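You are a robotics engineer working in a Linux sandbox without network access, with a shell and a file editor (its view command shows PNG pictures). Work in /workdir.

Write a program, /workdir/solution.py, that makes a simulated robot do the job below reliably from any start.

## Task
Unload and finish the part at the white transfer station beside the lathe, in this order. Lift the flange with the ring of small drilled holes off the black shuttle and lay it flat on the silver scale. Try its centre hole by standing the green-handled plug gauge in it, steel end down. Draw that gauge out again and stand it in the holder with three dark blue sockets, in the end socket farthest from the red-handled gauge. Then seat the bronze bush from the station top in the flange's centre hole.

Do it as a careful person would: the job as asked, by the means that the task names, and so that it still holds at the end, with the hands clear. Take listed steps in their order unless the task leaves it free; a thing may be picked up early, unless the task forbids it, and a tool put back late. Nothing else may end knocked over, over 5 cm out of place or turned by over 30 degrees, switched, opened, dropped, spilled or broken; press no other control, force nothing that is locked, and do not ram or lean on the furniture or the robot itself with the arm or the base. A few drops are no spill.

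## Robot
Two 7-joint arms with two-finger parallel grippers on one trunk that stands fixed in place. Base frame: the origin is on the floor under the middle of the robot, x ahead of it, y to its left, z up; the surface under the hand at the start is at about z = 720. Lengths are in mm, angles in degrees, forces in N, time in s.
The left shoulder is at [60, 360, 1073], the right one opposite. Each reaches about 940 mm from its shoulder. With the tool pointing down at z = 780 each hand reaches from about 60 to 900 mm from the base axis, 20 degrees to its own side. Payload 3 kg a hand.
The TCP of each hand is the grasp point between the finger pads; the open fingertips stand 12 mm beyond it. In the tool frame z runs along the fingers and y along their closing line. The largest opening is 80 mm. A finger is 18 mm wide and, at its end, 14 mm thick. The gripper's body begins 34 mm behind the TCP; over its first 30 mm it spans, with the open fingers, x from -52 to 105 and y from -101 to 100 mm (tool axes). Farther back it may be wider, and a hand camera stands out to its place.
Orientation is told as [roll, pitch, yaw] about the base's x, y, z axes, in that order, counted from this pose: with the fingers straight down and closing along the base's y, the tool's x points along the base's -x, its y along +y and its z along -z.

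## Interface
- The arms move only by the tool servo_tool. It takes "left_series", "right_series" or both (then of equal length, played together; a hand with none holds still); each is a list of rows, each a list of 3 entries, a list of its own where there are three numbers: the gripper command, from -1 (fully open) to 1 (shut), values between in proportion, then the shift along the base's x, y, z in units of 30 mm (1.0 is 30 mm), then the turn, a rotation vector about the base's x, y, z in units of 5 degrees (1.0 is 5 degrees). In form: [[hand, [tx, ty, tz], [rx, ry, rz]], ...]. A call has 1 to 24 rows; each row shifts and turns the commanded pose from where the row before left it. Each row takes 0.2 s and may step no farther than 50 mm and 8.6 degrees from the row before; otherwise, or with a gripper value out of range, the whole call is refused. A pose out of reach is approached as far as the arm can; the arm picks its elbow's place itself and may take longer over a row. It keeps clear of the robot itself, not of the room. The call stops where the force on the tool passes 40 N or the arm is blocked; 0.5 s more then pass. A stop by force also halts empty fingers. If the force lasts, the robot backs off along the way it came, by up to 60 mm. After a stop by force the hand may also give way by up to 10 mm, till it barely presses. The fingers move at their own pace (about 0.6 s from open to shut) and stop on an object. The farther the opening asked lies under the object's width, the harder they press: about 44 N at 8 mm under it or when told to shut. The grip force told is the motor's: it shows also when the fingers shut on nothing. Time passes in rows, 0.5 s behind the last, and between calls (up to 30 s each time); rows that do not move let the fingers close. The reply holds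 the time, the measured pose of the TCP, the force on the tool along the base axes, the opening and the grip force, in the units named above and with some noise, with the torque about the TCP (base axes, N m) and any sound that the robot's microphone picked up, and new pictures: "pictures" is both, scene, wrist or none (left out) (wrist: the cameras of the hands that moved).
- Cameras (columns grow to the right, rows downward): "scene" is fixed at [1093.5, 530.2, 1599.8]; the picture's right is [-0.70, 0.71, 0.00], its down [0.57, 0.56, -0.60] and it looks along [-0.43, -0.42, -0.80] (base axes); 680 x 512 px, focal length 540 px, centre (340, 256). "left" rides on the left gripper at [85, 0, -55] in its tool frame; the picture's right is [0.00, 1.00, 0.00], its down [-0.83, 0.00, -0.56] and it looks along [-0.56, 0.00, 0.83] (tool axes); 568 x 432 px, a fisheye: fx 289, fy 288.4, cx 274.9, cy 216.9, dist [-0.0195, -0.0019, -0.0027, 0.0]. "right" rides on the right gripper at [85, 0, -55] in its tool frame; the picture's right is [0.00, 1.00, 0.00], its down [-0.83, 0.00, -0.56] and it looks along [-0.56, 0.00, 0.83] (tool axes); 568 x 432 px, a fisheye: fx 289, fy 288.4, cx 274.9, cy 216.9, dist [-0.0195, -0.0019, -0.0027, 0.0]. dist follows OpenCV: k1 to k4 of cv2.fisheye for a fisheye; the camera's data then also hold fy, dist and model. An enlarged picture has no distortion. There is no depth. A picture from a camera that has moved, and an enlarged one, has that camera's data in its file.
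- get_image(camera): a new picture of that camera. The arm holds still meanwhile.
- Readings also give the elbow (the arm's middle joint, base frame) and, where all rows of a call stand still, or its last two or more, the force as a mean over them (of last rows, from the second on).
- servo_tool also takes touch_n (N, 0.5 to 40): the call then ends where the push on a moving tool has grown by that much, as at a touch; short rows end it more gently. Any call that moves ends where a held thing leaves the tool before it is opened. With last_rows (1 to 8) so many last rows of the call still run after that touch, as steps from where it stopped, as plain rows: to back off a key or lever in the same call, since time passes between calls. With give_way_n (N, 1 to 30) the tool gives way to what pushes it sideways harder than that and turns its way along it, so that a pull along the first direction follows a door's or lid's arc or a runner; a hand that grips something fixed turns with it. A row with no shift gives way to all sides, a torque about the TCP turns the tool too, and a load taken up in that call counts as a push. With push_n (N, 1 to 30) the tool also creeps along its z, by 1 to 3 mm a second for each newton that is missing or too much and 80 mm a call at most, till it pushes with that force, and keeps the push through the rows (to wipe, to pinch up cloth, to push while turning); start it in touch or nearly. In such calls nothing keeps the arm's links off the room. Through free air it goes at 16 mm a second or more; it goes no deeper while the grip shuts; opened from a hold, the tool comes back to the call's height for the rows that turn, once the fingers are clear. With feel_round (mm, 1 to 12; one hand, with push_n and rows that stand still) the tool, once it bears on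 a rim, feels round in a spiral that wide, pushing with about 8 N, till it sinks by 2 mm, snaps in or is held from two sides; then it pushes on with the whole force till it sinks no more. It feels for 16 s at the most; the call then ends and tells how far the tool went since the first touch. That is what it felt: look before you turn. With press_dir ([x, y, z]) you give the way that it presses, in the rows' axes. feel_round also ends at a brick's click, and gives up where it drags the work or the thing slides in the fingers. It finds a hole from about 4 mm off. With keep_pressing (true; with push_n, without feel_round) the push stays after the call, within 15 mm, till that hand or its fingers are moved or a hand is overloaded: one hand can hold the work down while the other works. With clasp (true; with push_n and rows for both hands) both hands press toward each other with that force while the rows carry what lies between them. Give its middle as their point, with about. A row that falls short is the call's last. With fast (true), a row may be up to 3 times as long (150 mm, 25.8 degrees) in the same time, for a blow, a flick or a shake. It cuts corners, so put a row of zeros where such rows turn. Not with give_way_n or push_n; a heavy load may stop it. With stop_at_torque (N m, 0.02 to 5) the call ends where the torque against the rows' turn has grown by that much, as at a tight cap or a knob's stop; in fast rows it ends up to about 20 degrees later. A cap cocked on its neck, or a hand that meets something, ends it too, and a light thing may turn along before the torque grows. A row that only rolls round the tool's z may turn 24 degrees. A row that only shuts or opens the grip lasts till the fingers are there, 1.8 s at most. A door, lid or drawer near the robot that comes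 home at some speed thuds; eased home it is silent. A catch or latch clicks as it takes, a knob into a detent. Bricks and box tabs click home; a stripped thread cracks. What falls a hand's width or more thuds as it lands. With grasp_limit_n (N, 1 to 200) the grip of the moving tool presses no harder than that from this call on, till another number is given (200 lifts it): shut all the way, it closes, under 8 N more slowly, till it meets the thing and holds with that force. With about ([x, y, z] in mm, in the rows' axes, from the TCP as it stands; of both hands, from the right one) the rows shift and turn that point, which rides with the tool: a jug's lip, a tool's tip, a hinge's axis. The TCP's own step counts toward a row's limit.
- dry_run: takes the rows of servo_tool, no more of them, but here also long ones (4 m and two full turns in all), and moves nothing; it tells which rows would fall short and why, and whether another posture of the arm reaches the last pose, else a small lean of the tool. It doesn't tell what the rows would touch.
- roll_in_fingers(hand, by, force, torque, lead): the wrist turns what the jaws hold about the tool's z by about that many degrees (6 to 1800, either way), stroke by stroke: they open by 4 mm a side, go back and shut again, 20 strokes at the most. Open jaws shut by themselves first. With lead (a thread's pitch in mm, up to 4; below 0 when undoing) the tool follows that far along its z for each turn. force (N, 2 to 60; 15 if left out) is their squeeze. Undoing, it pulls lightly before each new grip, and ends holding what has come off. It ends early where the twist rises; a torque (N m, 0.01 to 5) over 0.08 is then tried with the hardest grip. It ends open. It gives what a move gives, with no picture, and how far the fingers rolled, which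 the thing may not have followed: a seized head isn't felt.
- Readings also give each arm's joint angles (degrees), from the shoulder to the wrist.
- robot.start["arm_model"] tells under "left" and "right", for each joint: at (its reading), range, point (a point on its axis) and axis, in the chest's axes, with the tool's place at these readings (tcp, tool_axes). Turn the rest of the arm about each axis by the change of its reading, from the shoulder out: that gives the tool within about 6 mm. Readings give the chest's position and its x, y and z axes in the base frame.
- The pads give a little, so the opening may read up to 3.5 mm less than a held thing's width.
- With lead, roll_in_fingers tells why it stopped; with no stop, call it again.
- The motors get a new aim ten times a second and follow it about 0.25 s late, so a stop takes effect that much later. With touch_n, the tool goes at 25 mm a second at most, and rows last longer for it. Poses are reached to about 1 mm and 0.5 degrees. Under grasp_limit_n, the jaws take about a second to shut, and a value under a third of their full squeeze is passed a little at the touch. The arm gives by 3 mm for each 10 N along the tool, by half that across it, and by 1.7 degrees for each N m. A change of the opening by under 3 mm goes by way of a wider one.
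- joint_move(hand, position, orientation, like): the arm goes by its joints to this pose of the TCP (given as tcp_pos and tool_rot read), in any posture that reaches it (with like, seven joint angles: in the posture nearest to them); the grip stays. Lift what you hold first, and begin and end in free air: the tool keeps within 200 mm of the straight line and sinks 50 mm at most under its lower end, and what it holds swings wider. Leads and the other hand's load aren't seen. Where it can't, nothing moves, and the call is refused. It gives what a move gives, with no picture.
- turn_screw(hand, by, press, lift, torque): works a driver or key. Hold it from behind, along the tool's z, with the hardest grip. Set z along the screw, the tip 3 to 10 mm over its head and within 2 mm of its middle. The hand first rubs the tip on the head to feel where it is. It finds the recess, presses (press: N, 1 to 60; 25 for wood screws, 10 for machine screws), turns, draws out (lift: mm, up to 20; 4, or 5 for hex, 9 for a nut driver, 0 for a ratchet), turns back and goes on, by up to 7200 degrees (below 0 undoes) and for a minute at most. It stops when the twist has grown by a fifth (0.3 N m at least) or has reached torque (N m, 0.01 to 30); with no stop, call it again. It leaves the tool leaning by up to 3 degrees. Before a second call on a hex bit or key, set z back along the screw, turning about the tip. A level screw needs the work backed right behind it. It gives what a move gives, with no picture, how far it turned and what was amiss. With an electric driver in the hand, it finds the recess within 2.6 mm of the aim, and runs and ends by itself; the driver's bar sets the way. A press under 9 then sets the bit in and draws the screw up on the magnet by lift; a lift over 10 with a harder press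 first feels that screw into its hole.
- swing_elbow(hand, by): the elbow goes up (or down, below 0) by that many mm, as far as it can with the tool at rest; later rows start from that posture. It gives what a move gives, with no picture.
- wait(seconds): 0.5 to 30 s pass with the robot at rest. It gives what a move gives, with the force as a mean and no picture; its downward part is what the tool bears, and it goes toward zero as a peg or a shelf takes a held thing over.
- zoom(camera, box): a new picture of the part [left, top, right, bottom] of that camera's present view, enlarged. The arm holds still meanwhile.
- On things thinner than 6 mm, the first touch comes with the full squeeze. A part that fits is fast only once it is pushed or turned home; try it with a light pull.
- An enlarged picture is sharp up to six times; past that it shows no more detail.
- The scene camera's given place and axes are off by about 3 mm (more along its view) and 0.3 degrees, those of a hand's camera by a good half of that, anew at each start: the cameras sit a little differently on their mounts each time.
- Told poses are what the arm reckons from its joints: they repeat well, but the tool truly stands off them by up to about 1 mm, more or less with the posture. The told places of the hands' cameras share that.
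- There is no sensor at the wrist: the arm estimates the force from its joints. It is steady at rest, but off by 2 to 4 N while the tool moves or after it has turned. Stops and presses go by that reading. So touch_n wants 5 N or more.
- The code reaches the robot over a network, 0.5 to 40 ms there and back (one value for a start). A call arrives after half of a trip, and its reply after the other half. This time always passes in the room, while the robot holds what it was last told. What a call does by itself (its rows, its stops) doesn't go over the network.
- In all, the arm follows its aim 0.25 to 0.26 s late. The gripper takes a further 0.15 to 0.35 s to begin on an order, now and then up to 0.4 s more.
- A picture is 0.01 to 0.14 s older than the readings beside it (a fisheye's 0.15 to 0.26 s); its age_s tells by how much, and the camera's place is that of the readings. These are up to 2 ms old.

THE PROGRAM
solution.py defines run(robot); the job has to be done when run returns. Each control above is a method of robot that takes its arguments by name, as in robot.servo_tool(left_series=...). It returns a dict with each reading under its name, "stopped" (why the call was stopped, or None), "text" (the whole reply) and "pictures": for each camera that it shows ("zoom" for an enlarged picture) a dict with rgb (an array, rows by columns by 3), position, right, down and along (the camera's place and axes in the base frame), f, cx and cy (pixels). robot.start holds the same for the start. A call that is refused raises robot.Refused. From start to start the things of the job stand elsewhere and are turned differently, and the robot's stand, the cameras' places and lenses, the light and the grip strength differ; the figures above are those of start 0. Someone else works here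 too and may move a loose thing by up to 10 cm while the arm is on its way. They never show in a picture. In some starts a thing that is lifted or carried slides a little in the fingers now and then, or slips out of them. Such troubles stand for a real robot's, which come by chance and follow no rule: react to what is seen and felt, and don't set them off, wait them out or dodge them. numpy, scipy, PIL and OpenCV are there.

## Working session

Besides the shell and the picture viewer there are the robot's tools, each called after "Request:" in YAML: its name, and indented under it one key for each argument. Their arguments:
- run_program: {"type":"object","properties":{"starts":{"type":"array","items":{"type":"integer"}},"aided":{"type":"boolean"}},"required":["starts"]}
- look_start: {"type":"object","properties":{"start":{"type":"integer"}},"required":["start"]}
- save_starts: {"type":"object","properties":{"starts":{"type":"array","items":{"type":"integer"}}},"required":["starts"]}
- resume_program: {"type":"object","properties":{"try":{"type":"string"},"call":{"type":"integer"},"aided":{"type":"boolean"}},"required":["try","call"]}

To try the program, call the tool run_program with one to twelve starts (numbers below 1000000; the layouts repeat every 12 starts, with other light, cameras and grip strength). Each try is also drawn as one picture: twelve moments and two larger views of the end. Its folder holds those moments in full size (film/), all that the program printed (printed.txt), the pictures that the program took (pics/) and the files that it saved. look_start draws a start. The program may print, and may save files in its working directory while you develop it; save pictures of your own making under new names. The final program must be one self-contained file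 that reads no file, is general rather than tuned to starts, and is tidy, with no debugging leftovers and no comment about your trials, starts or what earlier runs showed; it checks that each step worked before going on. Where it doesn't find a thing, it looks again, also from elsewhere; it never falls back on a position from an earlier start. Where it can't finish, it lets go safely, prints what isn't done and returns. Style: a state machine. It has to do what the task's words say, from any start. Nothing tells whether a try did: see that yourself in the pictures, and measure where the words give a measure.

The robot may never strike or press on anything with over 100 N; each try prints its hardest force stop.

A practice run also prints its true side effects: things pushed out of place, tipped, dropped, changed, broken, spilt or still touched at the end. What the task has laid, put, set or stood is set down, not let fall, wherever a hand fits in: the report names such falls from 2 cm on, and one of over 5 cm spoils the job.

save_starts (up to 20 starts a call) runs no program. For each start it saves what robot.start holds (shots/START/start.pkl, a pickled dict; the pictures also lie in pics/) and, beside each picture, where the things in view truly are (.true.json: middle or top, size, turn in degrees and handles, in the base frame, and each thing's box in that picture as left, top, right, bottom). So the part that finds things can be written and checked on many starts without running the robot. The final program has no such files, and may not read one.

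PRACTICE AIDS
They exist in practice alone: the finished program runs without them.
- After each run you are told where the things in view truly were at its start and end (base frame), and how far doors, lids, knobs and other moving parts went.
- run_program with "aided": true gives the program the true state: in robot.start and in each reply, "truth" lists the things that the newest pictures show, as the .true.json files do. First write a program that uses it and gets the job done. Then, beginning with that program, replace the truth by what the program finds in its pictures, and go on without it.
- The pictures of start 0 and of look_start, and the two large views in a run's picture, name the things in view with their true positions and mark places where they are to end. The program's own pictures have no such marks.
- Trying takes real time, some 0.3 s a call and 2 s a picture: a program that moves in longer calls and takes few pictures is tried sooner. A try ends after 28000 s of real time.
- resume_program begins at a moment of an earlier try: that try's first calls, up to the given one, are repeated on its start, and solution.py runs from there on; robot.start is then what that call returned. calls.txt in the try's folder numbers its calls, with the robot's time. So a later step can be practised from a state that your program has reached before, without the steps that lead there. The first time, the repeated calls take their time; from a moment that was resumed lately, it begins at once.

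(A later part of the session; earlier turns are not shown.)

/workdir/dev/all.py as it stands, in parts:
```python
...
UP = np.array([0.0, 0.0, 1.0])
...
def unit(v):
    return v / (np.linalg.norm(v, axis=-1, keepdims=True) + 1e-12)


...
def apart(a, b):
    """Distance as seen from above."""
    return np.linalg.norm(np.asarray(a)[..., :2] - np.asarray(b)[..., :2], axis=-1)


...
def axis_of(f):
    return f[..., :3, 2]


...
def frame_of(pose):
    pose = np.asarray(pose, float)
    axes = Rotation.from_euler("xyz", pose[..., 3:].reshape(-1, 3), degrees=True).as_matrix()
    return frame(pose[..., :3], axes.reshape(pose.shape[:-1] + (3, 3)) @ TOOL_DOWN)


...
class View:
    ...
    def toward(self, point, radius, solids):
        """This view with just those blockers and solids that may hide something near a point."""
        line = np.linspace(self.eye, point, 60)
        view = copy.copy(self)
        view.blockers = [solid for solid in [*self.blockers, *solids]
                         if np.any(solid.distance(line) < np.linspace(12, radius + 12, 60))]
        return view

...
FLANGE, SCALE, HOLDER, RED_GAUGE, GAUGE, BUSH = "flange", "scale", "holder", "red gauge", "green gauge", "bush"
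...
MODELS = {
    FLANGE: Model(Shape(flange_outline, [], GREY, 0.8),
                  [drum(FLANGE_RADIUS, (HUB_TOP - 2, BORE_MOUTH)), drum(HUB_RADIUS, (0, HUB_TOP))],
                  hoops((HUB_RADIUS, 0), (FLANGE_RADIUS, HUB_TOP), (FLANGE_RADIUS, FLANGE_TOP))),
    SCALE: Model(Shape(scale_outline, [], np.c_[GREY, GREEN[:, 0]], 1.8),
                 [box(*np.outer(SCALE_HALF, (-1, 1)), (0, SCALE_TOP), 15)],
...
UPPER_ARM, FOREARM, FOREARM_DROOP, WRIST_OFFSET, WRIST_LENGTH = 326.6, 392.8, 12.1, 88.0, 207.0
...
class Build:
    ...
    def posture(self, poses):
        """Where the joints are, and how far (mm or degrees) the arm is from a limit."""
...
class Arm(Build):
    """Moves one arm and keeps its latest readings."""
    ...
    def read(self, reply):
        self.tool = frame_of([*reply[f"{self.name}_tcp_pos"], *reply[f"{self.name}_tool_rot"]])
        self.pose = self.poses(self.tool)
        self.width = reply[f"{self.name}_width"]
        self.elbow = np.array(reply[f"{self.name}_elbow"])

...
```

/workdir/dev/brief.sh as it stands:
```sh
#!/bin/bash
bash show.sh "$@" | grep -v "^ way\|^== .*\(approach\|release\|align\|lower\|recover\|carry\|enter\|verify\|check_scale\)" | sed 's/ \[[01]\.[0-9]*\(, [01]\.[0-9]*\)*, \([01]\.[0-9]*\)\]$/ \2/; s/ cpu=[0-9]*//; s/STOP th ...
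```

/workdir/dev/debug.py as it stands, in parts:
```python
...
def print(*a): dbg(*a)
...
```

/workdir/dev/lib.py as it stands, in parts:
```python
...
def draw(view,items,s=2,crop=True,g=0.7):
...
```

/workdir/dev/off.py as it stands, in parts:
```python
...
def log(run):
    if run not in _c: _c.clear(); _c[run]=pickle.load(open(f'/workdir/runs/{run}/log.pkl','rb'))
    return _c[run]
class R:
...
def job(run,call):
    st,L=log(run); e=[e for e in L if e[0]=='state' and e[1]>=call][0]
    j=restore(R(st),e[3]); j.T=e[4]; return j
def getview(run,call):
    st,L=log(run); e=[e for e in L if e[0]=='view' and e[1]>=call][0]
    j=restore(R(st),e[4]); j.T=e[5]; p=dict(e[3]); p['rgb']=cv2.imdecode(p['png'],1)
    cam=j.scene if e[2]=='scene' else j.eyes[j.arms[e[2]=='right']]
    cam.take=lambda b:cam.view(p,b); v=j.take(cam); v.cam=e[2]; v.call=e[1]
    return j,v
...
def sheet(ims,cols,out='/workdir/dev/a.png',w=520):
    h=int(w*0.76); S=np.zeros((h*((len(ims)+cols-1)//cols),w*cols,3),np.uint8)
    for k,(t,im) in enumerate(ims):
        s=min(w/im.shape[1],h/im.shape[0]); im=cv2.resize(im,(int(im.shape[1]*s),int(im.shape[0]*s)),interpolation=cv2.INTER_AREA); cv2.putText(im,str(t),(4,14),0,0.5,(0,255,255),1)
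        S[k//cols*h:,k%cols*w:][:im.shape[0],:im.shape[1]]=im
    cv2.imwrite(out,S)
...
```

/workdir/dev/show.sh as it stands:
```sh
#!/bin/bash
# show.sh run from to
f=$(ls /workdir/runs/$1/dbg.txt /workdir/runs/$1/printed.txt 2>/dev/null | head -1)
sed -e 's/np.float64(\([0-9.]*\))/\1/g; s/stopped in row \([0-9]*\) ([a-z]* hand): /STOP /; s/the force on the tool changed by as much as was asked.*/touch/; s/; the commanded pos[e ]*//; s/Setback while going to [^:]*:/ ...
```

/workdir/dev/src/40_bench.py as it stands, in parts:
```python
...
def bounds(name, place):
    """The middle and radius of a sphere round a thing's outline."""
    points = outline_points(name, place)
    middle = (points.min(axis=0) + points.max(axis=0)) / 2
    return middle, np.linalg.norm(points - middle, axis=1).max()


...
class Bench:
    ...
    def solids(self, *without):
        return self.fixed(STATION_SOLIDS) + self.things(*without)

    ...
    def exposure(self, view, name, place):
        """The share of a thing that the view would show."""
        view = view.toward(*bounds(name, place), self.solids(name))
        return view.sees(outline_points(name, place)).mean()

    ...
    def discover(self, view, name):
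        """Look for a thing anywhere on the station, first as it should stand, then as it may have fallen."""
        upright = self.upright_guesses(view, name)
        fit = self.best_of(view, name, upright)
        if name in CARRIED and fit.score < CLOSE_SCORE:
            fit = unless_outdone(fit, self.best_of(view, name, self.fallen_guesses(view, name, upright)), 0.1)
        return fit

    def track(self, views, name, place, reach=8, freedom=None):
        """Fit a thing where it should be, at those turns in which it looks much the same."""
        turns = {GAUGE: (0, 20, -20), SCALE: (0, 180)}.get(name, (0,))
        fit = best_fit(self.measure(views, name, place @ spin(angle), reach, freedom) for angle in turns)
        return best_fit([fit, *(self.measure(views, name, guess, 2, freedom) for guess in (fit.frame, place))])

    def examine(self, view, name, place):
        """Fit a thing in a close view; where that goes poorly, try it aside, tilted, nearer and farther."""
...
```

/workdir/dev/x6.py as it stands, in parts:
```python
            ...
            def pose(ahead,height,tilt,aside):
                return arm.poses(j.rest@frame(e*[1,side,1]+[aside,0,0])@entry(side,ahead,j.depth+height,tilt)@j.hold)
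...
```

```bash
cd /workdir/dev; cat src/50_planning.py; cat > t64.py <<'E'
from off import *
run=sys.argv[1]; st,L=log(run)
for e in L:
    if e[0]=='call' and int(sys.argv[2])<=e[1]<=int(sys.argv[3]) and e[2] in('servo_tool','swing_elbow'):
        h='left' if 'left_series' in e[3] or e[3].get('hand')=='left' else 'right'; r=e[4]
        print(e[1],e[2],np.rint(r[h+'_tcp_pos']+r[h+'_tool_rot']).astype(int),np.rint(r[h+'_joint angles']).astype(int),np.rint(r[h+'_elbow']).astype(int),[l for l in r['text'].split('\n') if ':' not in l[:22]][:2] if len(sys.argv)>4 else '')
E
python3 t64.py 041_start80 129 147 | head -14; python3 t64.py 041_start80 148 150 1 | cut -c1-500
```

```text
# ---------------------------------------------------------------- the arms' build, and planning

UPPER_ARM, FOREARM, FOREARM_DROOP, WRIST_OFFSET, WRIST_LENGTH = 326.6, 392.8, 12.1, 88.0, 207.0
FULL_OPENING, FINGERTIP = 80.0, 12.0
LEAST_ROOM, ROUTE_ROOM, AMPLE_ROOM = 6.0, 18.0, 60.0

# The gripper body and its corners, the box and camera on it, and the last link;
# then that link's beak and cable, which are mirrored on the right arm.
HAND_BALLS = np.vstack([
    balls(22, [0], np.linspace(-82, 82, 9), [-54, -80]), balls(10, [-9, 9], [-93, 93], [-42]),
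    balls(18, [-36], [-8, 8], [-48, -68]), balls(24, [90], [-4, 4], [-59]),
    balls(13, [65], [0], [-80]), balls(13, [47], [0], [-92]),
    balls(36, [0], [0], [-92]), balls(50, [0], [0], [-135, -170, -207, -240])])
LEFT_WRIST_BALLS = np.vstack([balls(34, [-12, 12], [60], [-128]), balls(16, [0], [-88, -62], [-112])])
# The forearm, from the wrist to the elbow: how far inward, how far back, and the radius.
FOREARM_BALLS = np.array([[-5, 0, 56], [35, 0, 60], [72, 0, 64], [65, 70, 58], [45, 140, 58],
                          [10, 210, 60], [0, 300, 70], [0, FOREARM, 100]])
NO_LOAD = np.zeros((0, 4))

Posture = namedtuple("Posture", "wrist elbow hinge slack")


def finger_balls(opening):
    """The fingers: the corners of their tips, their pads and their roots."""
    parts = ((3, [-6.5, 6.5], 3, [9.3]), (3, [-6.5, 6.5], 11, [9.3]),
             (8, [-3, 3], 7, [4, -4]), (12, [0], 16, [-15, -27]))
    return np.vstack([balls(radius, xs, [side * (opening / 2 + y)], zs)
                      for radius, xs, y, zs in parts for side in (-1, 1)])


def hand_solids(opening):
    """What hides a hand camera's view: the gripper's body and its fingers."""
    return [box((-28, 28), (-105, 105), (-100, -34))] + [
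        box((-10, 10), side * (opening / 2 + np.array(ys)), zs)
        for side in (-1, 1) for ys, zs in (((0.5, 16), (-8, FINGERTIP)), ((7, 30), (-35, -6)))]


class Build:
    """An arm's geometry, with the elbow over the line from the shoulder to the wrist."""

    def __init__(self, shoulder, side):
        self.shoulder, self.side = shoulder, side
        self.column = drum(95, (0, shoulder[2] + 70), *shoulder[:2])
        self.balls = np.vstack([HAND_BALLS, LEFT_WRIST_BALLS * [1, side, 1, 1]])
        self.forearm = FOREARM_BALLS

    def easy_yaw(self, points):
        """The yaw that has the last joint in the middle of its range."""
        return bearing(points[..., :3] - self.shoulder) - 45.0 * self.side

    def poses(self, tools):
        """Poses for tool frames, each yaw counted the way round that the last joint can take."""
        poses = pose_of(tools)
        easy = self.easy_yaw(poses)
        poses[..., 5] = easy + wrap(poses[..., 5] - easy)
        return poses

    def posture(self, poses):
        """Where the joints are, and how far (mm or degrees) the arm is from a limit."""
        tools = frame_of(poses)
        axis = axis_of(tools)
        root = origin_of(tools) - WRIST_LENGTH * axis
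        forearm = unit((root - self.shoulder) * [1, 1, 0]) - 0.5 * UP
        for _ in range(4):
            outward = unit(forearm - dot(forearm, axis)[..., None] * axis)
            wrist = root - WRIST_OFFSET * outward
            span = np.linalg.norm(wrist - self.shoulder, axis=-1, keepdims=True)
            ahead = (wrist - self.shoulder) / span
            above = unit(UP - ahead[..., 2:] * ahead)
            rise = np.arccos(np.clip((FOREARM ** 2 + span ** 2 - UPPER_ARM ** 2) / (2 * FOREARM * span), -1, 1))
            droop = rise + np.radians(FOREARM_DROOP)
            forearm = ahead * np.cos(droop) - above * np.sin(droop)
        elbow = wrist - FOREARM * (ahead * np.cos(rise) - above * np.sin(rise))
        hinge = np.cross(outward, axis)
        bend = np.degrees(np.arccos(dot(forearm, axis).clip(-1, 1)))
        back = -tools[..., :3, 0]
        twist = np.degrees(np.arctan2(dot(back, hinge), dot(back, outward))) + 45.0 * self.side
        roughly = poses[..., 5] - self.easy_yaw(poses)
        twist = roughly + wrap(twist - roughly)
        slack = np.min([UPPER_ARM + FOREARM - span[..., 0], apart(wrist, self.shoulder) - 190.0,
                        bend - 10.0, 2 * (158.0 - np.abs(twist))], axis=0)
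        return Posture(wrist, elbow, -self.side * hinge, slack)

    def solids(self, pose):
        """The arm in rough, as it stands in the way of the other arm or of the scene camera."""
        wrist, elbow, hinge, _ = self.posture(pose)
        hand = [box((-32, 32), (-105, 105), (-125, -34)), box((-52, 112), (-20, 20), (-100, -36)),
                box((-10, 10), (-68, 68), (-34, FINGERTIP)), drum(70, (-280, -100))]
        return placed(hand, frame_of(pose)) + [
            rod(wrist - 15 * hinge, wrist + 80 * hinge, 60), rod(wrist + 30 * hinge, elbow, 80),
            rod(elbow, self.shoulder, 100), self.column]


class Planner:
    """Measures the room that an arm, with what it holds, has among solids, and finds it ways.

    A planner for taking or setting down lets the fingers and the load come right down on things.
    """

    def __init__(self, build, solids, opening, load=NO_LOAD, down=False):
        self.build = build
        self.solids = [*solids, build.column]
        parts = [build.balls, finger_balls(opening), load, build.forearm]
        self.balls = np.vstack(parts[:-1])
        self.radii = np.concatenate([part[:, -1] for part in parts])
        self.leeway = down * np.repeat([0, LEAST_ROOM - 0.5, LEAST_ROOM + 4, 0], [len(part) for part in parts])

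    def room(self, poses):
        wrist, elbow, hinge, slack = self.build.posture(poses)
        room = np.minimum(slack, AMPLE_ROOM)
        live = np.flatnonzero(room > -AMPLE_ROOM / 4)
        back = unit(elbow - wrist)
        links = [wrist + aside * hinge + behind * back for aside, behind, _ in FOREARM_BALLS]
        centres = np.concatenate([carry_points(frame_of(poses)[live], self.balls[:, :3]),
                                  np.stack(links, axis=1)[live]], axis=1)
        centres[..., 2] += self.leeway
        lows, highs = (centres - self.radii[:, None]).min(axis=1), (centres + self.radii[:, None]).max(axis=1)
        for solid in self.solids:
            middle, extent = origin_of(solid.frame), np.abs(solid.frame[:3, :3]) @ solid.half
            gap = np.maximum(lows - middle - extent, middle - extent - highs).max(axis=1)
            near = gap < room[live].clip(0)
            gaps = solid.distance(centres[near]) - self.radii
            gaps += 5 * (self.leeway > 0) * (gaps - LEAST_ROOM).clip(0)
            room[live[near]] = np.minimum(room[live[near]], gaps.min(axis=1))
        return room

    @staticmethod
    def length(a, b):
        return np.linalg.norm((b - a) * [1, 1, 1, 3, 3, 1.8], axis=-1)

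    def line(self, a, b):
        return np.linspace(a, b, 2 + int(self.length(a, b) / 8))

    def paced(self, a, b):
        """A pose for each row from a to b: close together at the ends and where room is tight."""
        poses = self.line(a, b)
        from_ends = np.minimum(self.length(a, poses), self.length(b, poses))
        pace = np.clip(np.minimum(0.5 * self.room(poses), 8 + 0.5 * from_ends), 9, 30)
        rows = np.maximum(self.length(poses[0], poses[1]) / pace[1:], np.abs(poses[1] - poses[0])[3:].sum() / 7.5)
        clock = np.r_[0, np.cumsum(rows + 1e-6)]
        shares = np.interp(np.linspace(0, clock[-1], int(clock[-1]) + 2), clock, np.linspace(0, 1, len(poses)))
        return a + np.r_[shares[1:], 1][:, None] * (b - a)

    def levelled(self, pose, table):
        """A pose with the hand upright and a straight way to it: near, low and over the table if that can be."""
        spans, bearings, rises, turns = combinations(
            (1, 20, 40, 60, 85, 115, 150), range(0, 360, 24), (0, 12, 25, 50, 90, 140), (0, -20, 20)).T
        points = pose[:3] + spans[:, None] * heading(bearings) + np.outer(rises, UP)
        poses = np.c_[points, 0 * turns, 0 * turns, pose[5] + turns]
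        overhang = table.distance(points * [1, 1, 0] + UP * (STATION_TOP - 20))
        costs = spans + 2 * rises + np.abs(turns) + 2 * overhang + 2 * tightness(self.room(poses))
        wanted = min(self.room(pose[None])[0] - 2, LEAST_ROOM + 2)
        choices = poses[np.argsort(costs)[:min(300, np.isfinite(costs).sum())]]
        return next((choice for choice in choices if self.room(self.line(pose, choice)).min() >= wanted), pose)

    def level_route(self, start, goal, table):
        """Corners of a free way, with the hand upright for as much of it as can be."""
        far = self.length(start, goal) > 60
        middle = far and self.route(self.levelled(start, table), self.levelled(goal, table))
        return [start, *middle, goal] if middle else self.route(start, goal)

    def route(self, start, goal):
        """Corners of a free way: straight, else over the top, else round by random trees."""
        ends = self.room(np.array([start, goal]))

        def free(*corners):
            poses = np.vstack([self.line(a, b) for a, b in zip(corners, corners[1:])])
            wanted = np.minimum(ends[0] - 2 + 0.08 * self.length(start, poses),
                                ends[1] - 2 + 0.08 * self.length(goal, poses))
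            return np.all(self.room(poses) >= wanted.clip(max=ROUTE_ROOM))

        if free(start, goal):
            return [start, goal]
        for level in max(start[2], goal[2]) + np.arange(0, 260, 20):
            over_start, over_goal = raised(start, level - start[2]), raised(goal, level - goal[2])
            for bends in ([], [np.r_[over_goal[:3], start[3:]]], [np.r_[over_start[:3], goal[3:]]]):
                corners = [start, over_start, *bends, over_goal, goal]
                if free(*corners):
                    return self.shortened(corners, free)
        corners = self.explore(start, goal, free)
        return corners and self.shortened(corners, free)

    def explore(self, start, goal, free):
        random = np.random.default_rng(0)
        trees = [[[start]], [[goal]]]
        upright = np.abs([start[3:5], goal[3:5]]).max() < 1
        for attempt in range(2000):
            tilt = 0 if upright and attempt < 1000 else 10
            aim = start + random.uniform(0, 1, 6) * (goal - start)
            aim = raised(aim, 60) + random.normal(0, [90, 90, 70, 0.6 * tilt, tilt, 30])
            reached = []
            for tree in trees if attempt % 2 else trees[::-1]:
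                branch = tree[np.argmin(self.length(np.array([way[-1] for way in tree]), aim))]
                for pose in np.linspace(branch[-1], aim, 2 + int(self.length(branch[-1], aim) / 40))[1:]:
                    if not free(branch[-1], pose):
                        break
                    branch = branch + [pose]
                    tree.append(branch)
                aim = branch[-1]
                reached.append(branch)
            if np.allclose(reached[0][-1], reached[1][-1]):
                corners = reached[0] + reached[1][::-1]
                return corners if attempt % 2 else corners[::-1]
        return None

    @staticmethod
    def shortened(corners, free):
        kept = [0]
        while kept[-1] < len(corners) - 1:
            here = kept[-1]
            kept.append(next(k for k in range(len(corners) - 1, here, -1)
                             if k == here + 1 or free(corners[here], corners[k])))
        return [corners[k] for k in kept]


129 servo_tool [ 453 -134  975    0    0  -50] [ 35  -8  -5 143  -1  45  80] [  95 -345 1397] 
130 servo_tool [ 453 -134  975    0    0  -50] [ 35  -8  -5 143  -1  45  80] [  95 -345 1397] 
132 servo_tool [ 480 -250 1000    4  -23   60] [ 60 -28 -52 154  -2  32 -50] [  63 -483 1376] 
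133 servo_tool [ 442 -143  829    0  -30   75] [ 135  -32 -115  158   14   -8  -77] [ 252 -447 1322] 
134 servo_tool [ 454 -133  794    0  -35   81] [ 139  -43 -123  153    8  -10  -84] [ 293 -470 1274] 
135 swing_elbow [ 454 -132  795    0  -35   80] [ 163  -27 -135  142   94   11 -151] [ 263 -361 1329] 
136 swing_elbow [ 454 -132  795    0  -35   80] [ 163  -27 -135  142   94   11 -151] [ 264 -361 1328] 
137 swing_elbow [ 454 -132  795    0  -35   80] [ 163  -27 -135  142   94   11 -151] [ 264 -361 1328] 
140 servo_tool [ 453 -133  787    0  -35   80] [ 163  -29 -136  141   95   10 -154] [ 271 -363 1322] 
141 servo_tool [ 453 -133  775    0  -35   80] [ 160  -34 -133  139   98    6 -159] [ 289 -379 1306] 
142 servo_tool [ 453 -133  750    0  -35   80] [ 156  -43 -130  134  106    1 -174] [ 318 -404 1268] 
143 servo_tool [ 453 -133  750    0  -35   80] [ 156  -43 -130  134  106    0 -174] [ 318 -404 1268] 
144 servo_tool [ 454 -133  804    0  -35   80] [ 138  -55 -108  136  102  -19 -175] [ 315 -487 1232] 
146 servo_tool [ 454 -133  804    0  -35   80] [ 138  -55 -108  136  102  -19 -175] [ 315 -487 1232] 
148 servo_tool [ 466 -162  816   -1  -34   89] [ 132  -67 -105  126  118  -33 -208] [ 319 -528 1179] ['right hand out of reach, approached as far as the arm can: row 5 (row 5: joint 6, 7 at its end (1 is at the shoulder); short by 9.0 mm and 2.0 degrees)', "right joints allow a turn about the tool's z of: [360.0, 0.0]"]
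149 servo_tool [ 466 -162  835   -1  -34   89] [ 131  -64 -103  126  121  -33 -208] [ 313 -528 1192] ['right hand out of reach, approached as far as the arm can: row 3 (row 3: joint 6, 7 at its end (1 is at the shoulder); short by 11.0 mm and 1.0 degrees)', "right joints allow a turn about the tool's z of: [360.0, 0.0]"]
150 servo_tool [ 464 -161  854   -2  -34   89] [ 130  -62 -101  127  124  -33 -209] [ 306 -526 1210] ['right hand out of reach, approached as far as the arm can: row 3 (row 3: joint 6, 7 at its end (1 is at the shoulder); short by 11.0 mm and 1.0 degrees)', "right joints allow a turn about the tool's z of: [360.0, 0.0]"]
```

```bash
cd /workdir/dev; cat > t65.py <<'E'
from off import *
j=job('041_start80',131); a=j.arms[1]
st,L=log('041_start80')
m=st['arm_model']['right']; print(np.array(m['range']).tolist(), m['at'], a.shoulder)
for p in ([453,-134,975,0,0,-50],[480,-250,1000,4,-23,60],[442,-143,829,0,-30,75],[454,-133,794,0,-35,81],[453,-133,750,0,-35,80]):
    p=np.array(p,float); w,e,h,s=a.posture(p); ax=axis_of(frame_of(p)); 
    print(p,'wrist',w.round(),'elbow',e.round(),'slack %.0f'%s,'apart %.0f span %.0f'%(apart(w,a.shoulder),np.linalg.norm(w-a.shoulder)))
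E
python3 t65.py
cat > t66.py <<'E'
from off import *
import os
rows=[]
for run in sorted(os.listdir('/workdir/runs')):
    if run<'015' or not os.path.exists(f'/workdir/runs/{run}/log.pkl'): continue
    try: st,L=log(run)
    except Exception: continue
    if 'arm_model' not in st: continue
    A={h:Arm(R(st),h) for h in('left','right')}
    for e in L:
        if e[0]=='call' and e[2]=='servo_tool':
            h='left' if 'left_series' in e[3] else 'right'; a=A[h]; a.read(e[4]); P=a.posture(a.pose)
            rows.append((run,e[1],a.side,a.pose.copy(),np.array(e[4][h+'_joint angles']),a.elbow.copy(),P.elbow,P.wrist,a.shoulder,float(P.slack)))
pickle.dump(rows,open('post.pkl','wb')); print(len(rows))
E
python3 t66.py
```

```text
[[-164.0, 164.0], [-99.0, 99.0], [-164.0, 164.0], [6.0, 174.0], [-164.0, 164.0], [-33.0, 179.0], [-209.0, 119.0]] [8.64, 5.32, 5.74, 119.81, -0.64, 54.9, 14.77] [  59.9 -360.  1073.1]
[ 453. -134.  975.    0.    0.  -50.] wrist [ 377. -178. 1182.] elbow [  92. -342. 1398.] slack 35 apart 365 span 381
[ 480. -250. 1000.    4.  -23.   60.] wrist [ 368. -303. 1187.] elbow [  42. -363. 1399.] slack 28 apart 313 span 333
[ 442. -143.  829.    0.  -30.   75.] wrist [ 377. -171. 1043.] elbow [ 185. -286. 1365.] slack 10 apart 369 span 370
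[ 454. -133.  794.    0.  -35.   81.] wrist [ 403. -181. 1008.] elbow [ 222. -275. 1344.] slack 18 apart 387 span 392
[ 453. -133.  750.    0.  -35.   80.] wrist [ 413. -178.  967.] elbow [ 254. -260. 1316.] slack 18 apart 397 span 411
12306
```

```bash
cd /workdir/dev; cat > t67.py <<'E'
from off import *
rows=pickle.load(open('post.pkl','rb'))
out=[]
for run,c,side,pose,q,el,mel,w,sh,sl in rows:
    ax=axis_of(frame_of(pose)); ahead=unit((w-sh)*[1,1,0]); n=np.cross(UP,ahead)
    f=unit(w-mel); a=np.degrees(np.arctan2(f@ahead,-f[2]))-FOREARM_DROOP; b=np.degrees(np.arctan2(ax@ahead,-ax[2]))
    out.append((a-b,np.degrees(np.arcsin(ax@n))*side,*q,np.linalg.norm(el-mel),sl))
O=np.array(out)
print(np.percentile(O,[0,0.2,1,5,50,95,99,99.8,100],axis=0).round().astype(int))
seen={}
for r,o in zip(rows,O):
    if o[0]<28 or abs(o[6])>50 or o[7]<20 or abs(o[2])>140 or abs(o[4])>140:
        k=r[0]
        if k not in seen or o[0]<seen[k][1][0]: seen[k]=(r,o)
for k,(r,o) in seen.items(): print(k,r[1],r[2],r[3].round().astype(int),o.round().astype(int))
E
python3 t67.py
```

```text
[[ -15  -52 -137  -80 -136   21  -97  -34 -209    0  -14]
 [   0  -46 -131  -71  -91   26  -66    1 -195    0   -4]
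 [  13  -28  -79  -50  -47   33  -54   15 -185    1    0]
 [  25  -20  -21   -6  -22   51  -44   29 -175    2   11]
 [  46    0   12   52   10   79   -3   48  -38   24   33]
 [  69   20   42   73   35  144   34   70   79   85   53]
 [  78   28   62   81   78  159   54   79   94  132   63]
 [  90   41  124   85  135  170   97   90   99  280   71]
 [ 103   44  163   88  138  173  136  105  107  331   84]]
015_start11 195 -1 [ 438 -167  751    0   48  -90] [ -5 -46  19  27  -4 142  96  48  15  10  36]
016_start24 52 1 [605 -25 812   0  20  83] [ 27 -18  20  40  14 106  20  28  96  42  22]
016_start27 185 1 [ 861  103  801  -12   20 -205] [  35    9    4   73   28   53  -51   44 -160   47   23]
016_start31 126 1 [ 393   19  752    0   28 -145] [ 15  28  27  32  22 132 -74  40 -31  56  21]
016_start32 136 -1 [ 390 -195  751    0   28  -50] [ 20 -27   2  23  18 148  45  27  25  43  23]
016_start33 401 1 [357 102 812   0  20   3] [ 36 -12 -70 -38 112 142  60  60  -4 195  28]
016_start34 120 -1 [ 598 -206  796    0   28  -80] [ 28 -28  -5  32  16 122  37  34  57  43  29]
017_start38 214 -1 [316  74 734   0  15 -17] [ 22 -15  33  36  22 130   4  21  65  81  16]
017_start42 85 1 [722  67 829   0 -33 -70] [ 17 -23 -16  54  42 101 -12  17 -53 148  18]
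017_start44 184 -1 [ 390 -194  752    0   28  -51] [ 20 -26  12  22   9 148  50  30  23  21  23]
017_start45 497 1 [432 121 975   0   0   0] [ 45   0 -50 -55  78 140  58  71  -9 289  35]
018_start28 145 -1 [ 446 -406  755    2    0  -30] [  4  -1  11  22  -9 152  43   7 -11  31  -6]
019_start11 159 1 [493  -8 739   0   0 -47] [ 22   0  27  39  12 119 -19  24   6  45  12]
019_start30 131 1 [660 -46 737   0 -12 -55] [ 24  -4  18  57  18  88 -21  26 -11  64  15]
019_start42 117 1 [656 -44 782   0 -12 -55] [ 27  -4  13  52  22  92 -24  29  -8  76  17]
019_start44 148 -1 [ 390 -195  736    0   28  -50] [ 19 -26  -5  27  24 148  40  23  28  68  22]
020_start48 43 1 [604 -25 812   0  20  87] [ 25 -17  20  40  14 107  19  26 101  44  20]
020_start51 204 1 [ 706  114  743    0   30 -147] [ 15  25  29  51  -7  97 -53  25 -75  23  19]
020_start52 120 -1 [ 444 -407  740    1   20  -70] [ 20 -18  34  33 -39 142  68  43   5 117  16]
020_start53 155 -1 [ 786 -543  797   13   27 -114] [ 25 -24 -24  52   9  87  37  30  68  26  24]
020_start55 127 1 [ 394   18  737    0   20 -150] [ 11  19  36  32   8 133 -69  25 -41  22  12]
020_start57 124 1 [602 -47 737   0  20  85] [ 22 -17  35  50   0  98  40  27  86   2  18]
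020_start58 234 -1 [ 598 -206  737    0   28  -80] [ 23 -28  -2  40  14 118  41  30  52  46  25]
020_start59 223 -1 [608 -11 744  -1  43 130] [ 34  43  40  51   1  95 -60  54 -44   3  43]
023_start55 412 1 [ 872  166  790    4   34 -188] [   9   -1   13   65    1   72    4    9 -180    3   -1]
025_start55 857 1 [ 822  171  791    0   33 -190] [   8    0    2   58   11   84  -50    8 -137   22   -2]
027_start55 331 1 [ 849  165  796    1   36 -190] [   6   -1   14   60   -2   81   -7    3 -169   24   -4]
028_start55 247 1 [ 896  152  790    1   28 -190] [  27    1    4   74   17   52  -29   29 -162   31   17]
030_start55 390 1 [ 833  167  793    0   20 -190] [  26    2   15   58   -1   76   -2   26 -174    4   16]
031_start51 227 1 [ 684   31  749  -19   56 -188] [-15  39  52  55 -22  95 -97  29 -45  66  32]
031_start53 70 -1 [ 769 -538  859   19   27 -111] [ 20 -23 -32  42  19  98  32  23  68  52  20]
031_start55 124 1 [ 395   17  737    0   20 -150] [ 11  19  32  32  13 132 -70  27 -41  34  12]
031_start60 46 1 [603 -24 812   0  20  89] [ 24 -17  21  39  14 107  20  26 103  41  19]
034_start59 118 -1 [375 210 740   0  15 173] [ 25  14  60  46   2 103 -33  29 -82   7  18]
040_start66 111 1 [ 623   15  884    0   21 -164] [  26   15   43   29  -10  112  -24   28 -110   24   20]
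040_start67 143 -1 [353  60 750   0  20 165] [ 12  19  38  33  17 128 -71  29 -48  46  12]
040_start68 220 -1 [ 390 -197  737    0   28  -50] [ 19 -26  17  25   4 146  55  31  18  11  22]
040_start69 124 1 [602 -47 737   0 -12 -85] [ 24  -9  24  50  12  99   0  24 -53  47  15]
040_start70 128 -1 [ 600 -206  737    0   28  -80] [ 23 -28   2  40  10 118  46  31  49  31  26]
040_start71 236 -1 [ 787 -115  798   19   27  -71] [ 26 -27   9  55   9  81  40  33  57  23  26]
041_start66 126 1 [658 -49 737   0 -12 -55] [ 25  -4  33  55   1  89   8  25 -28   4  15]
041_start72 158 1 [748  68 787   0 -15 -18] [25  1 30 52 -8 88  9 25  0 24 15]
041_start74 149 1 [ 549 -102  805    0  -31 -100] [  18  -26   36   40    5  105   54   29 -107   15   22]
041_start75 223 1 [ 857  105  798   18   19 -174] [  27   -9   -2   71   29   62  -27   29 -152   70   18]
041_start76 126 -1 [ 443 -406  737    0   20  -90] [ 12 -20  -8  25   1 146  61  23  24   2  13]
041_start77 171 -1 [ 304 -649  736    0  -20   90] [  26  -12  -32   27  -17  143   40   34 -176   50   19]
041_start79 183 1 [ 397   19  737    0   20 -145] [ 13  20  50  31  -4 133 -56  21 -45  14  13]
041_start80 142 -1 [ 453 -133  750    0  -35   80] [  -8  -27  156  -43 -130  134  106    1 -174  165   18]
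041_start81 127 1 [605 -46 737   0 -12 -85] [ 24  -9  27  50   9  99   6  24 -57  34  16]
041_start82 140 -1 [ 600 -207  737    0   28  -70] [ 30 -27  17  40  -6 114  51  42  39  19  30]
```

```bash
cd /workdir/dev; python3 off.py 041_start72 | cut -c1-400; cat > t68.py <<'E'
from off import *
ims=[]
for c in (76,98,103,104,109,111):
    j,v=getview('041_start72',c); p=j.bench.places.get(GAUGE)
    if p is not None:
        f=j.bench.track([v],GAUGE,p,5); print(c,v.call,'expo %.2f'%j.bench.exposure(v,GAUGE,p),'track %.2f'%f.score,'examine %.2f'%j.bench.examine(v,GAUGE,p).score,'disc %.2f'%j.bench.discover(v,GAUGE).score)
    ims.append((c,draw(v.toward(*bounds(GAUGE,p),j.bench.solids(GAUGE)) if p is not None else v,[(MODELS[GAUGE].shape,f.frame)] if p is not None else [],1,False)))
sheet(ims,3)
E
python3 t68.py
```

```text
1s 2l 3r 6l 8l 10l 16l 20s 22l 24l 26l 31l 34l 37s 38l 41l 45l 46s 52l 54l 56l 57lz 64l 66lz 71s 74l 76l 77lz 87l 89lz 91s 92l 94lz 95lz 98s 100l 103l 104lz 107s 109l 111l 112lz 114s 116l 118l 120l 121lz 124s 127l 130l 131lz 134s 136l 138l 139lz 142s 144l 146l 147lz 150s 153l 156l 157lz 160s 162l 164l 165lz 167s 169l 171l 173l 174lz 177s 181l 184l 185lz 188s 190l 192l 193lz 196s 198l 200l 201lz 20
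76 76 expo 0.79 track 0.71 examine 0.89 disc 0.00
103 103 expo 1.00 track 0.00 examine 0.00 disc 0.00
104 104 expo 1.00 track 0.00 examine 0.00 disc 0.00
109 109 expo 1.00 track 0.70 examine 0.77 disc 0.00
111 111 expo 1.00 track 0.00 examine 0.00 disc 0.00
```

View /workdir/dev/a.png

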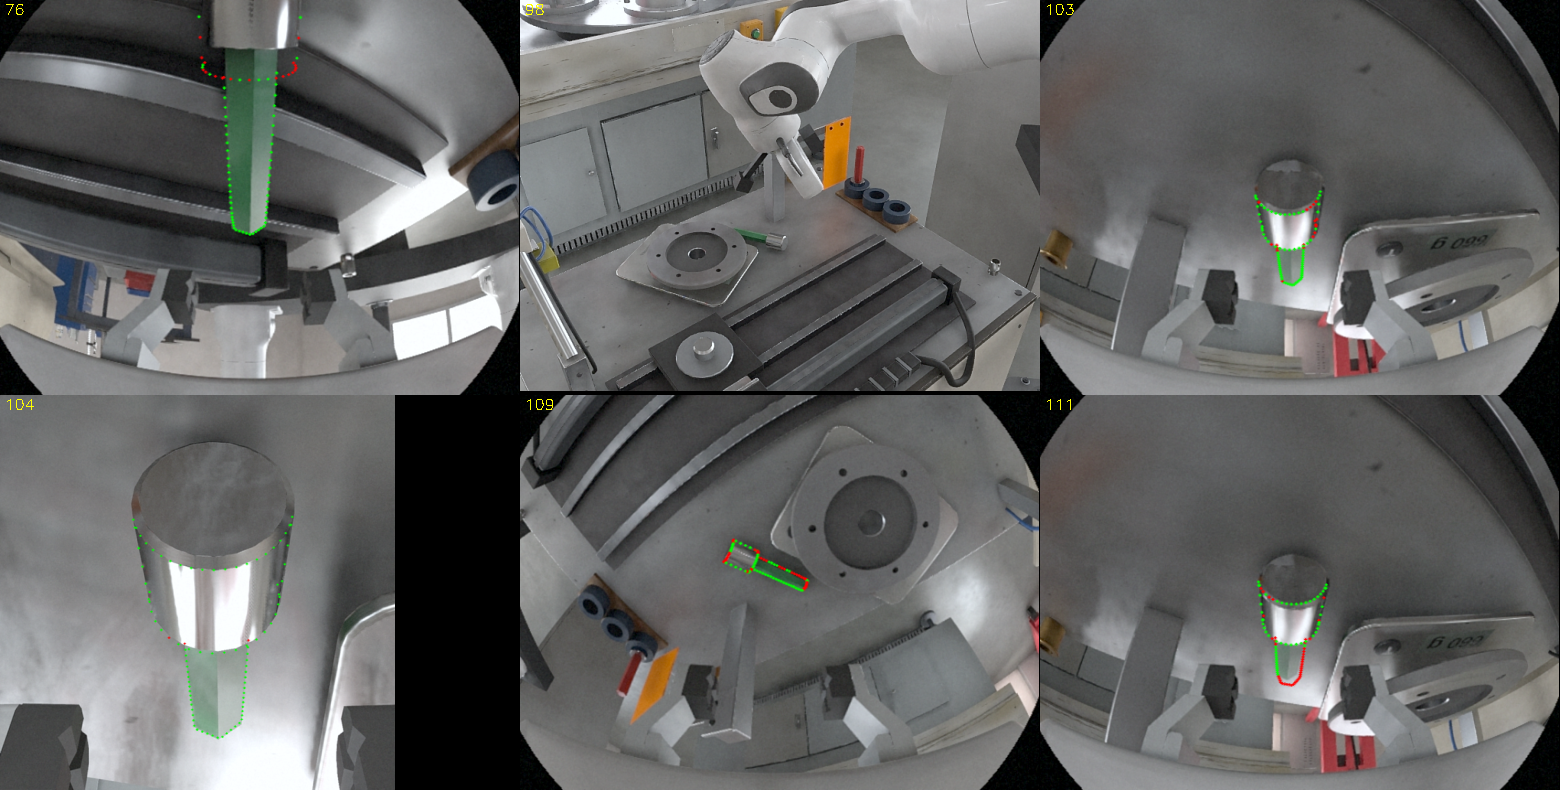

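```bash
cd /workdir/dev; sed -e 's/  */ /g' ../runs/041_start83/dbg.txt | awk '/bush -> flange/{f=1} f' | grep -v "^== .*recover" | head -36 | sed 's/Setback while going to [^:]*:/SETBACK/' | cut -c1-200; echo; W=150 bash brief.sh 041_start74 | grep -B3 "G is not in" | grep -v "^--" | cut -c1-130
```

```text
== #194 t=315 cpu=62 locate [bush -> flange] right at [358.6 112.3 864.9 0.1 20.2 129.8] w 44.1
 way left hold [ 0. 17. -20.] pick [437, -164, 737, 0, -20, -259] put [551, -9, 737, 0, -20, -170] None 0 cost 93 of 1 (0.8s)
 route right [359, 112, 1083, 0, 20, 130] [549, -538, 1083, 0, 0, 0] room 17 (0.0s)
 route left [437, -164, 975, 0, 0, -244] room 26 (0.0s)
 way left hold [ 0. 17. -20.] pick [437, -164, 737, 0, -20, -259] put [551, -9, 737, 0, -20, -170] None 0 cost 82 of 1 (0.7s)
== #202 t=338 cpu=64 approach [bush -> flange] left at [ 437.9 -165.2 977.2 0.8 0.1 -244.3] w 80.2
 route left [402, -207, 877, 2, -19, -251] [437, -164, 782, 0, -20, -259] room 9 (0.5s)
 inspect #206 bush [ 437.7 -162.6 734. ] tilt 0.0 err [0.7 3.4 0. ] true tilt 0 [0.89]
== #206 t=346 cpu=65 grip [bush -> flange] left at [ 438.4 -164.4 784.5 0.9 -19.6 -259.6] w 52.1
 #211 left touch_n=10.0 [ 438.4 -162.3 736.6 -0.1 -20.2 100.7] F [-0.4 0.7 0.5] w 52.1 
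 #212 left grasp_limit_n=8.0 [ 437.8 -162.4 736.6 0.2 -20. 100.2] F [0.4 0.8 1. ] w 29.6 
== #212 t=357 cpu=65 lift [bush -> flange] left at [ 437.8 -162.4 736.6 0.2 -20. -259.8] w 29.6
 hold #217 [ 1. 0.9 15.5 0.2 -16.1 -0.1] bush [ 439.6 -163.6 750.4] tilt 3.8 err [0.6 2.4 0.4] true tilt 0 [0.71, 0.73, 0.83]
== #217 t=359 cpu=69 carry [bush -> flange] left at [ 438.6 -162.8 752. 0.2 -19.9 -259.8] w 29.6
 way left hold [ 0.9 15.5 -16.1] pick [438, -163, 753, 0, -20, -259] put [641, -11, 736, 0, -16, -150] None 0 cost 50 of 1 (0.9s)
 route left [570, -199, 817, 0, 0, -225] [618, -177, 828, 0, 0, -160] [642, -58, 803, 0, 0, -140] [641, -10, 752, 0, 0, -150] room 12 (0.7s)
 hold #223 [ 2.5 2.1 16.2 0.1 -20.3 -0. ] bush [ 624.9 -152. 822.3] tilt 20.6 err [-1.1 2. 0.3] true tilt 20 [0.75, 0.85]
 review #221: now missing {'holder'}
 way left hold [ 2.1 16.2 -20.3] pick [623, -154, 823, 0, 0, -156] put [611, -38, 736, 0, -20, -140] None 0 cost 45 of 1 (0.8s)
 route left [624, -154, 903, 0, 0, -156] [595, -26, 903, 0, 0, -140] [595, -26, 752, 0, 0, -140] room 15 (0.1s)
== #225 t=389 cpu=75 align [bush -> flange] left at [ 610.5 -38.2 752.5 0.3 -20.2 -140.3] w 29.6
 hold #228 [ 3.2 2. 15.9 0.1 -20.2 -0. ] bush [611.7 -34.6 750.6] tilt 0.2 err [-1.3 2.4 0.6] true tilt 0 [0.8, 0.88]
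== #229 t=392 cpu=76 lower [bush -> flange] left at [ 610.5 -38.5 742.2 0.3 -20.2 -140.3] w 29.6
 #230 left touch_n=10 [ 610.6 -38.7 735.9 0.3 -20.2 -140.3] F [-1.7 1.1 -1.3] w 29.6 stopped in row 6 (left hand): the force on the tool changed by as much as was asked; the commanded pose now lies on
== #230 t=393 cpu=76 release [bush -> flange] left at [ 610.6 -38.7 735.9 0.3 -20.2 -140.3] w 29.6
== #233 t=398 cpu=76 locate [bush -> flange] left at [ 610.4 -38.5 781.4 0.3 -20.2 -140.2] w 51.7
 way right hold [ 0. 17. 20.] pick [611, -36, 737, 0, 20, 0] put [822, -64, 756, 0, 20, -100] flange -1 cost 37 of 9 (0.2s)
 route left [549, 538, 1083, 0, 0, 0] room 21 (0.0s)
 route right [611, -36, 975, 0, 0, 0] room 43 (0.0s)
 way right hold [ 0. 17. 20.] pick [611, -36, 737, 0, 20, 0] put [822, -64, 756, 0, 20, -100] flange -1 cost 33 of 9 (0.1s)
== #242 t=419 cpu=78 approach [bush -> flange] right at [610.9 -36.3 974.3 -0.2 -0.2 -0.1] w 44.1
 route right [611, -36, 782, 0, 20, 0] room 23 (0.0s)
 inspect #246 bush [613.3 -36.7 734. ] tilt 0.0 err [0.3 0.3 0. ] true tilt 0 [0.98]
== #246 t=425 cpu=78 grip [bush -> flange] right at [611.7 -36.6 781.7 -0.2 20. 0.1] w 52.1
 #250 right touch_n=10.0 [613.2 -36.6 736.2 -0.1 20. 0.1] F [-1. 0.2 -0.8] w 52.1 
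 #251 right grasp_limit_n=8.0 [613.2 -36.6 736.3 -0.1 20. 0.1] F [-0.9 -0.1 -1.2] w 29.6 

== #106 t=192 lift [G -> flange] right at [381.6 71.4 811.1 0.1 19.7 -5.7] w 17.1
 hold #110 [0.4 -0. 92. 0. 20. 0. ] G [381.4 70.8 831.7] tilt 0.3 err [0.4 -0.2 -0.3] tt 0 0.88
 #111 right [604.2 -73.9 886.1 -0.2 19.6 -35.4] F [1.4 2.5 0.4] w 0.0 OUT 
SETBACK the G is not in the fingers.
 #164 right 10.0 [547.7 -111.1 812.1 0. 20.3 27.7] F [-0.6 -0.2 2. ] w 44.1 
== #165 t=304 lift [G -> flange] right at [547.5 -111.1 812. -0.3 20. 27.6] w 15.4
 hold #169 [0.6 0.2 92. -0. 20. 0. ] G [546.6 -111.9 831.8] tilt 0.3 err [0.6 -0.9 -0.2] tt 1 0.87
SETBACK the G is not in the fingers.
 #185 right grasp_limit_n=6.0 [662. -21.1 756.5 0.2 0.2 72.7] F [-0.9 2. 0.3] w 15.4 
== #188 t=345 lift [G -> flange] right at [632.2 -115.1 823.7 0.1 -0.2 72.7] w 15.4
 #189 right [631.8 -115.1 878.2 0.1 -0.1 72.7] F [-0.9 1.6 -1.5] w 0.0 OUT 
SETBACK the G is not in the fingers.
== #246 t=440 lift [G -> holder] right at [790.1 -193.9 830.5 0. 19.8 82.7] w 16.8
 hold #250 [0.2 -0.1 92. 0. 20. 0. ] G [790.5 -194.2 849.4] tilt 0.1 err [-0.5 -1.2 0.4] tt 0 0.83
 #251 right [498.8 -78.9 884.1 -0.4 20.3 81.2] F [1.2 0.3 2.4] w 0.0 OUT 
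SETBACK the G is not in the fingers.
 #266 right grasp_limit_n=6.0 [551.5 15.2 767.9 -0.1 15. 100.2] F [0.1 1. -2.9] w 17.8 
== #269 t=482 lift [G -> holder] right at [568.3 -79.9 826.2 0. 14.9 100.2] w 15.4
 #270 right [567.9 -79.6 856.4 -0.1 14.9 100.2] F [-0.5 -0.4 -1.7] w 0.0 OUT 
SETBACK the G is not in the fingers.
 hold #286 [2.3 -0.4 122.9 -0.3 20.5 -0.1] G [569.9 -91.2 801.1] tilt 0.4 err [-0.1 -1.2 1.1] tt 0 0.93
 hold #291 [2.5 -0.6 122.9 -0.3 20.5 -0.1] G [571. -95.6 807.5] tilt 0.4 err [-1. -0.6 0.5] tt 0 0.98
 #292 right [577. -110.8 897.4 -0.5 20.5 109.7] F [0.1 2.1 1.6] w 0.0 OUT 
SETBACK the G is not in the fingers.
```

```bash
cd /workdir/dev; W=180 bash show.sh 041_start83 251 285 | grep -v "^== .*recover" | head -40;  grep -A12 "#251 t=" ../runs/041_start83/dbg.txt | grep route; python3 off.py 041_start83 | tr ' ' '\n' | awk '$1+0>250 && $1+0<300' | tr '\n' ' '
```

```text
 #251 right grasp_limit_n=8.0 [613.2 -36.6 736.3 -0.1 20. 0.1] F [-0.9 -0.1 -1.2] w 29.6 
== #251 t=435 cpu=78 lift [bush -> flange] right at [613.2 -36.6 736.3 -0.1 20. 0.1] w 29.6
 hold #255 [-0.2 -0. 16.1 -0.1 20.1 -0. ] bush [613.4 -36.5 750.1] tilt 0.1 err [0.4 0.5 0.1] tt 0 [0.87, 0.99]
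== #255 t=437 cpu=79 carry [bush -> flange] right at [613.2 -36.5 752.2 -0.1 20. 0.1] w 29.6
 way right hold [-0. 16.1 20.1] pick [613, -37, 753, 0, 20, 0] put [822, -64, 755, 0, 20, -100] flange -1 cost 20 of 1 (0.0s)
 #256 right [681.9 -17.8 807.9 -0.4 0.2 -34. ] F [-1.1 -0.5 0.5] w 15.2 STOP the held thing left the toolis now the measured one 
SETBACK the bush is not in the fingers.
 TRUTH put bronze bush [754.0, 38.0, 737.0] -> [786.0, 29.0, 737.0] tilt 83
== #257 t=446 cpu=80 locate [bush -> flange] right at [681.1 -17.4 807.7 -0.4 0.3 -34. ] w 52.4
 review #258: holder [362.6 53.4 736.5] tilt 0.0 err [2.6 0.4 0.5] tt 0 g2.2
 review #258: bush [790.5 39.7 753.2] tilt 83.2 err [4.5 10.7 16.2] tt 83 g2.0
 way left hold [0. 26.9 68. ] pick [794, 51, 762, 0, -15, -90] put [640, -9, 751, 0, 57, -200] None 0 cost 147 of 2 (1.3s)
 review #263: now missing {'bush'}
 review #264: bush [790.3 39.8 753.2] tilt 83.2 err [4.3 10.8 16.2] tt 83 g2.0
 review took 6.4
 way left hold [0. 26.9 68. ] pick [793, 51, 762, 0, -15, -90] put [640, -9, 751, 0, 57, -200] None 0 cost 143 of 2 (1.3s)
== #264 t=467 cpu=98 approach [bush -> flange] left at [730.5 4.6 975.5 -0.1 -0.2 29.9] w 51.7
 review #266: bush [785.5 30.6 736.8] tilt 83.1 err [-0.5 1.6 -0.2] tt 83 g0.6
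 inspect #267 bush [785.5 30.2 736.7] tilt 83.1 err [-0.5 1.2 -0.3] tt 83 [0.91]
SETBACK the bush or something near it is not where it was seen.
== #268 t=489 cpu=101 locate [bush -> flange] left at [793.2 50.7 807.4 -0.2 -14.9 -90. ] w 51.7
 way cost inf of 0 (0.0s)
 way cost inf of 0 (0.0s)
 way cost inf of 0 (0.0s)
 way cost inf of 0 (0.0s)
SETBACK no hand can take the bush there.
== #271 t=497 cpu=105 locate [bush -> flange] left at [786.1 99.6 975.7 -0.2 0. -89.7] w 51.7
 review #272: flange [821.8 -62.7 754. ] tilt 0.0 err [-0.2 1.3 0. ] tt 0 g2.1
 review #272: bush [791.3 44.2 759.2] tilt 83.2 err [5.3 15.2 22.2] tt 83 g2.0
 way left hold [-0. 26.4 68. ] pick [794, 56, 764, 0, -15, -89] put [643, -10, 749, 0, 57, -200] None 0 cost 128 of 3 (1.1s)
 review #274: bush [785.1 30.3 736.2] tilt 83.1 err [-0.9 1.3 -0.8] tt 83 g1.2
 way cost inf of 0 (0.0s)
 way cost inf of 0 (0.0s)
SETBACK no hand can take the bush there.
== #275 t=510 cpu=115 locate [bush -> flange] left at [791.6 113.4 976. -0.2 0. -89.7] w 51.7
 review #276: flange [821.7 -62.7 754. ] tilt 0.0 err [-0.3 1.3 0. ] tt 0 g2.1
 review #276: bush [792.4 48.7 765.2] tilt 83.2 err [6.4 19.7 28.2] tt 83 g2.0
 way left hold [0. 26.9 68. ] pick [795, 60, 774, 0, -15, -90] put [640, -9, 751, 0, 57, -200] None 0 cost 121 of 4 (1.2s)
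 review #278: bush [787.5 29.3 736.2] tilt 83.3 err [1.5 0.3 -0.8] tt 83 g1.2
 way cost inf of 0 (0.0s)
    route right [607, 23, 808, 0, 0, 0] [783, -72, 808, 0, 0, -80] room 15 (0.0s)
253r 255rz 258s 263l 264s 266l 267lz 270l 272s 274l 276s 278l 280s 282l 284s 286l 288s 290l 292s 294l 296s 298l 299s 
```

```bash
cd /workdir/dev; python3 off.py 041_start83 266 274 258 255; cat t50.py | head -30; cat mc3.py
```

```text
from mc import *
import lib
np.set_printoptions(precision=1)
def why(pl,pose):
    wrist, elbow, hinge, slack = pl.build.posture(pose[None])
    back = unit(elbow - wrist)
    links = [wrist + aside * hinge + behind * back for aside, behind, _ in FOREARM_BALLS]
    c = np.concatenate([carry_points(frame_of(pose[None]), pl.balls[:, :3]), np.stack(links, axis=1)], axis=1)[0]
    c[:,2]+=pl.leeway
    G=np.array([s.distance(c)-pl.radii for s in pl.solids]); G+=5*(pl.leeway>0)*(G-LEAST_ROOM).clip(0)
    i,k=np.unravel_index(G.argmin(),G.shape)
    return 'slack %.0f solid %d ball %s gap %.1f'%(slack[0],i,pl.balls[k] if k<len(pl.balls) else ('fore',k-len(pl.balls)),G.min())
if __name__=='__main__':
  for s in (1,4,8,10):
    j=setup(s,STEPS[3]); o=j.options; print(s)
    for p in o.picks(j.bench.places[BUSH]):
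        print(p.arm.name,pose_of(p.hold)[4],round(p.cost,1),p.pick,why(o.planner(p.arm),p.pick))
from mc import *
D=pickle.load(open('falls.pkl','rb')); J={}; t=time.time(); part=int(sys.argv[1]); out=[]
for i,(s,k,P) in list(enumerate(D))[part::2]:
    if (s,k) not in J: J={(s,k):setup(s,STEPS[k])}
    j=J[s,k]; th=j.step.thing; j.bench.note(th,P); chain=[]; t=time.time()
    for n in range(6):
        w=j.options.way_from(j.bench.places[th])
        if w.cost==np.inf: chain.append('X'); break
        if w.support: chain.append('ok'); break
        rest=frame_of(w.put)@np.linalg.inv(w.hold); tilt=slant(axis_of(rest)); chain.append('%.0f'%tilt)
        if tilt<40: rest=frame(origin_of(rest))
        elif tilt<135: rest=frame([*origin_of(rest)[:2],720])@spin(bearing(axis_of(rest)))@leaned(th,94 if th==GAUGE else 83)
        j.bench.note(th,rest)
    print(i,s,th[:5],'>'.join(chain),'%.0f'%(time.time()-t),flush=True)
```

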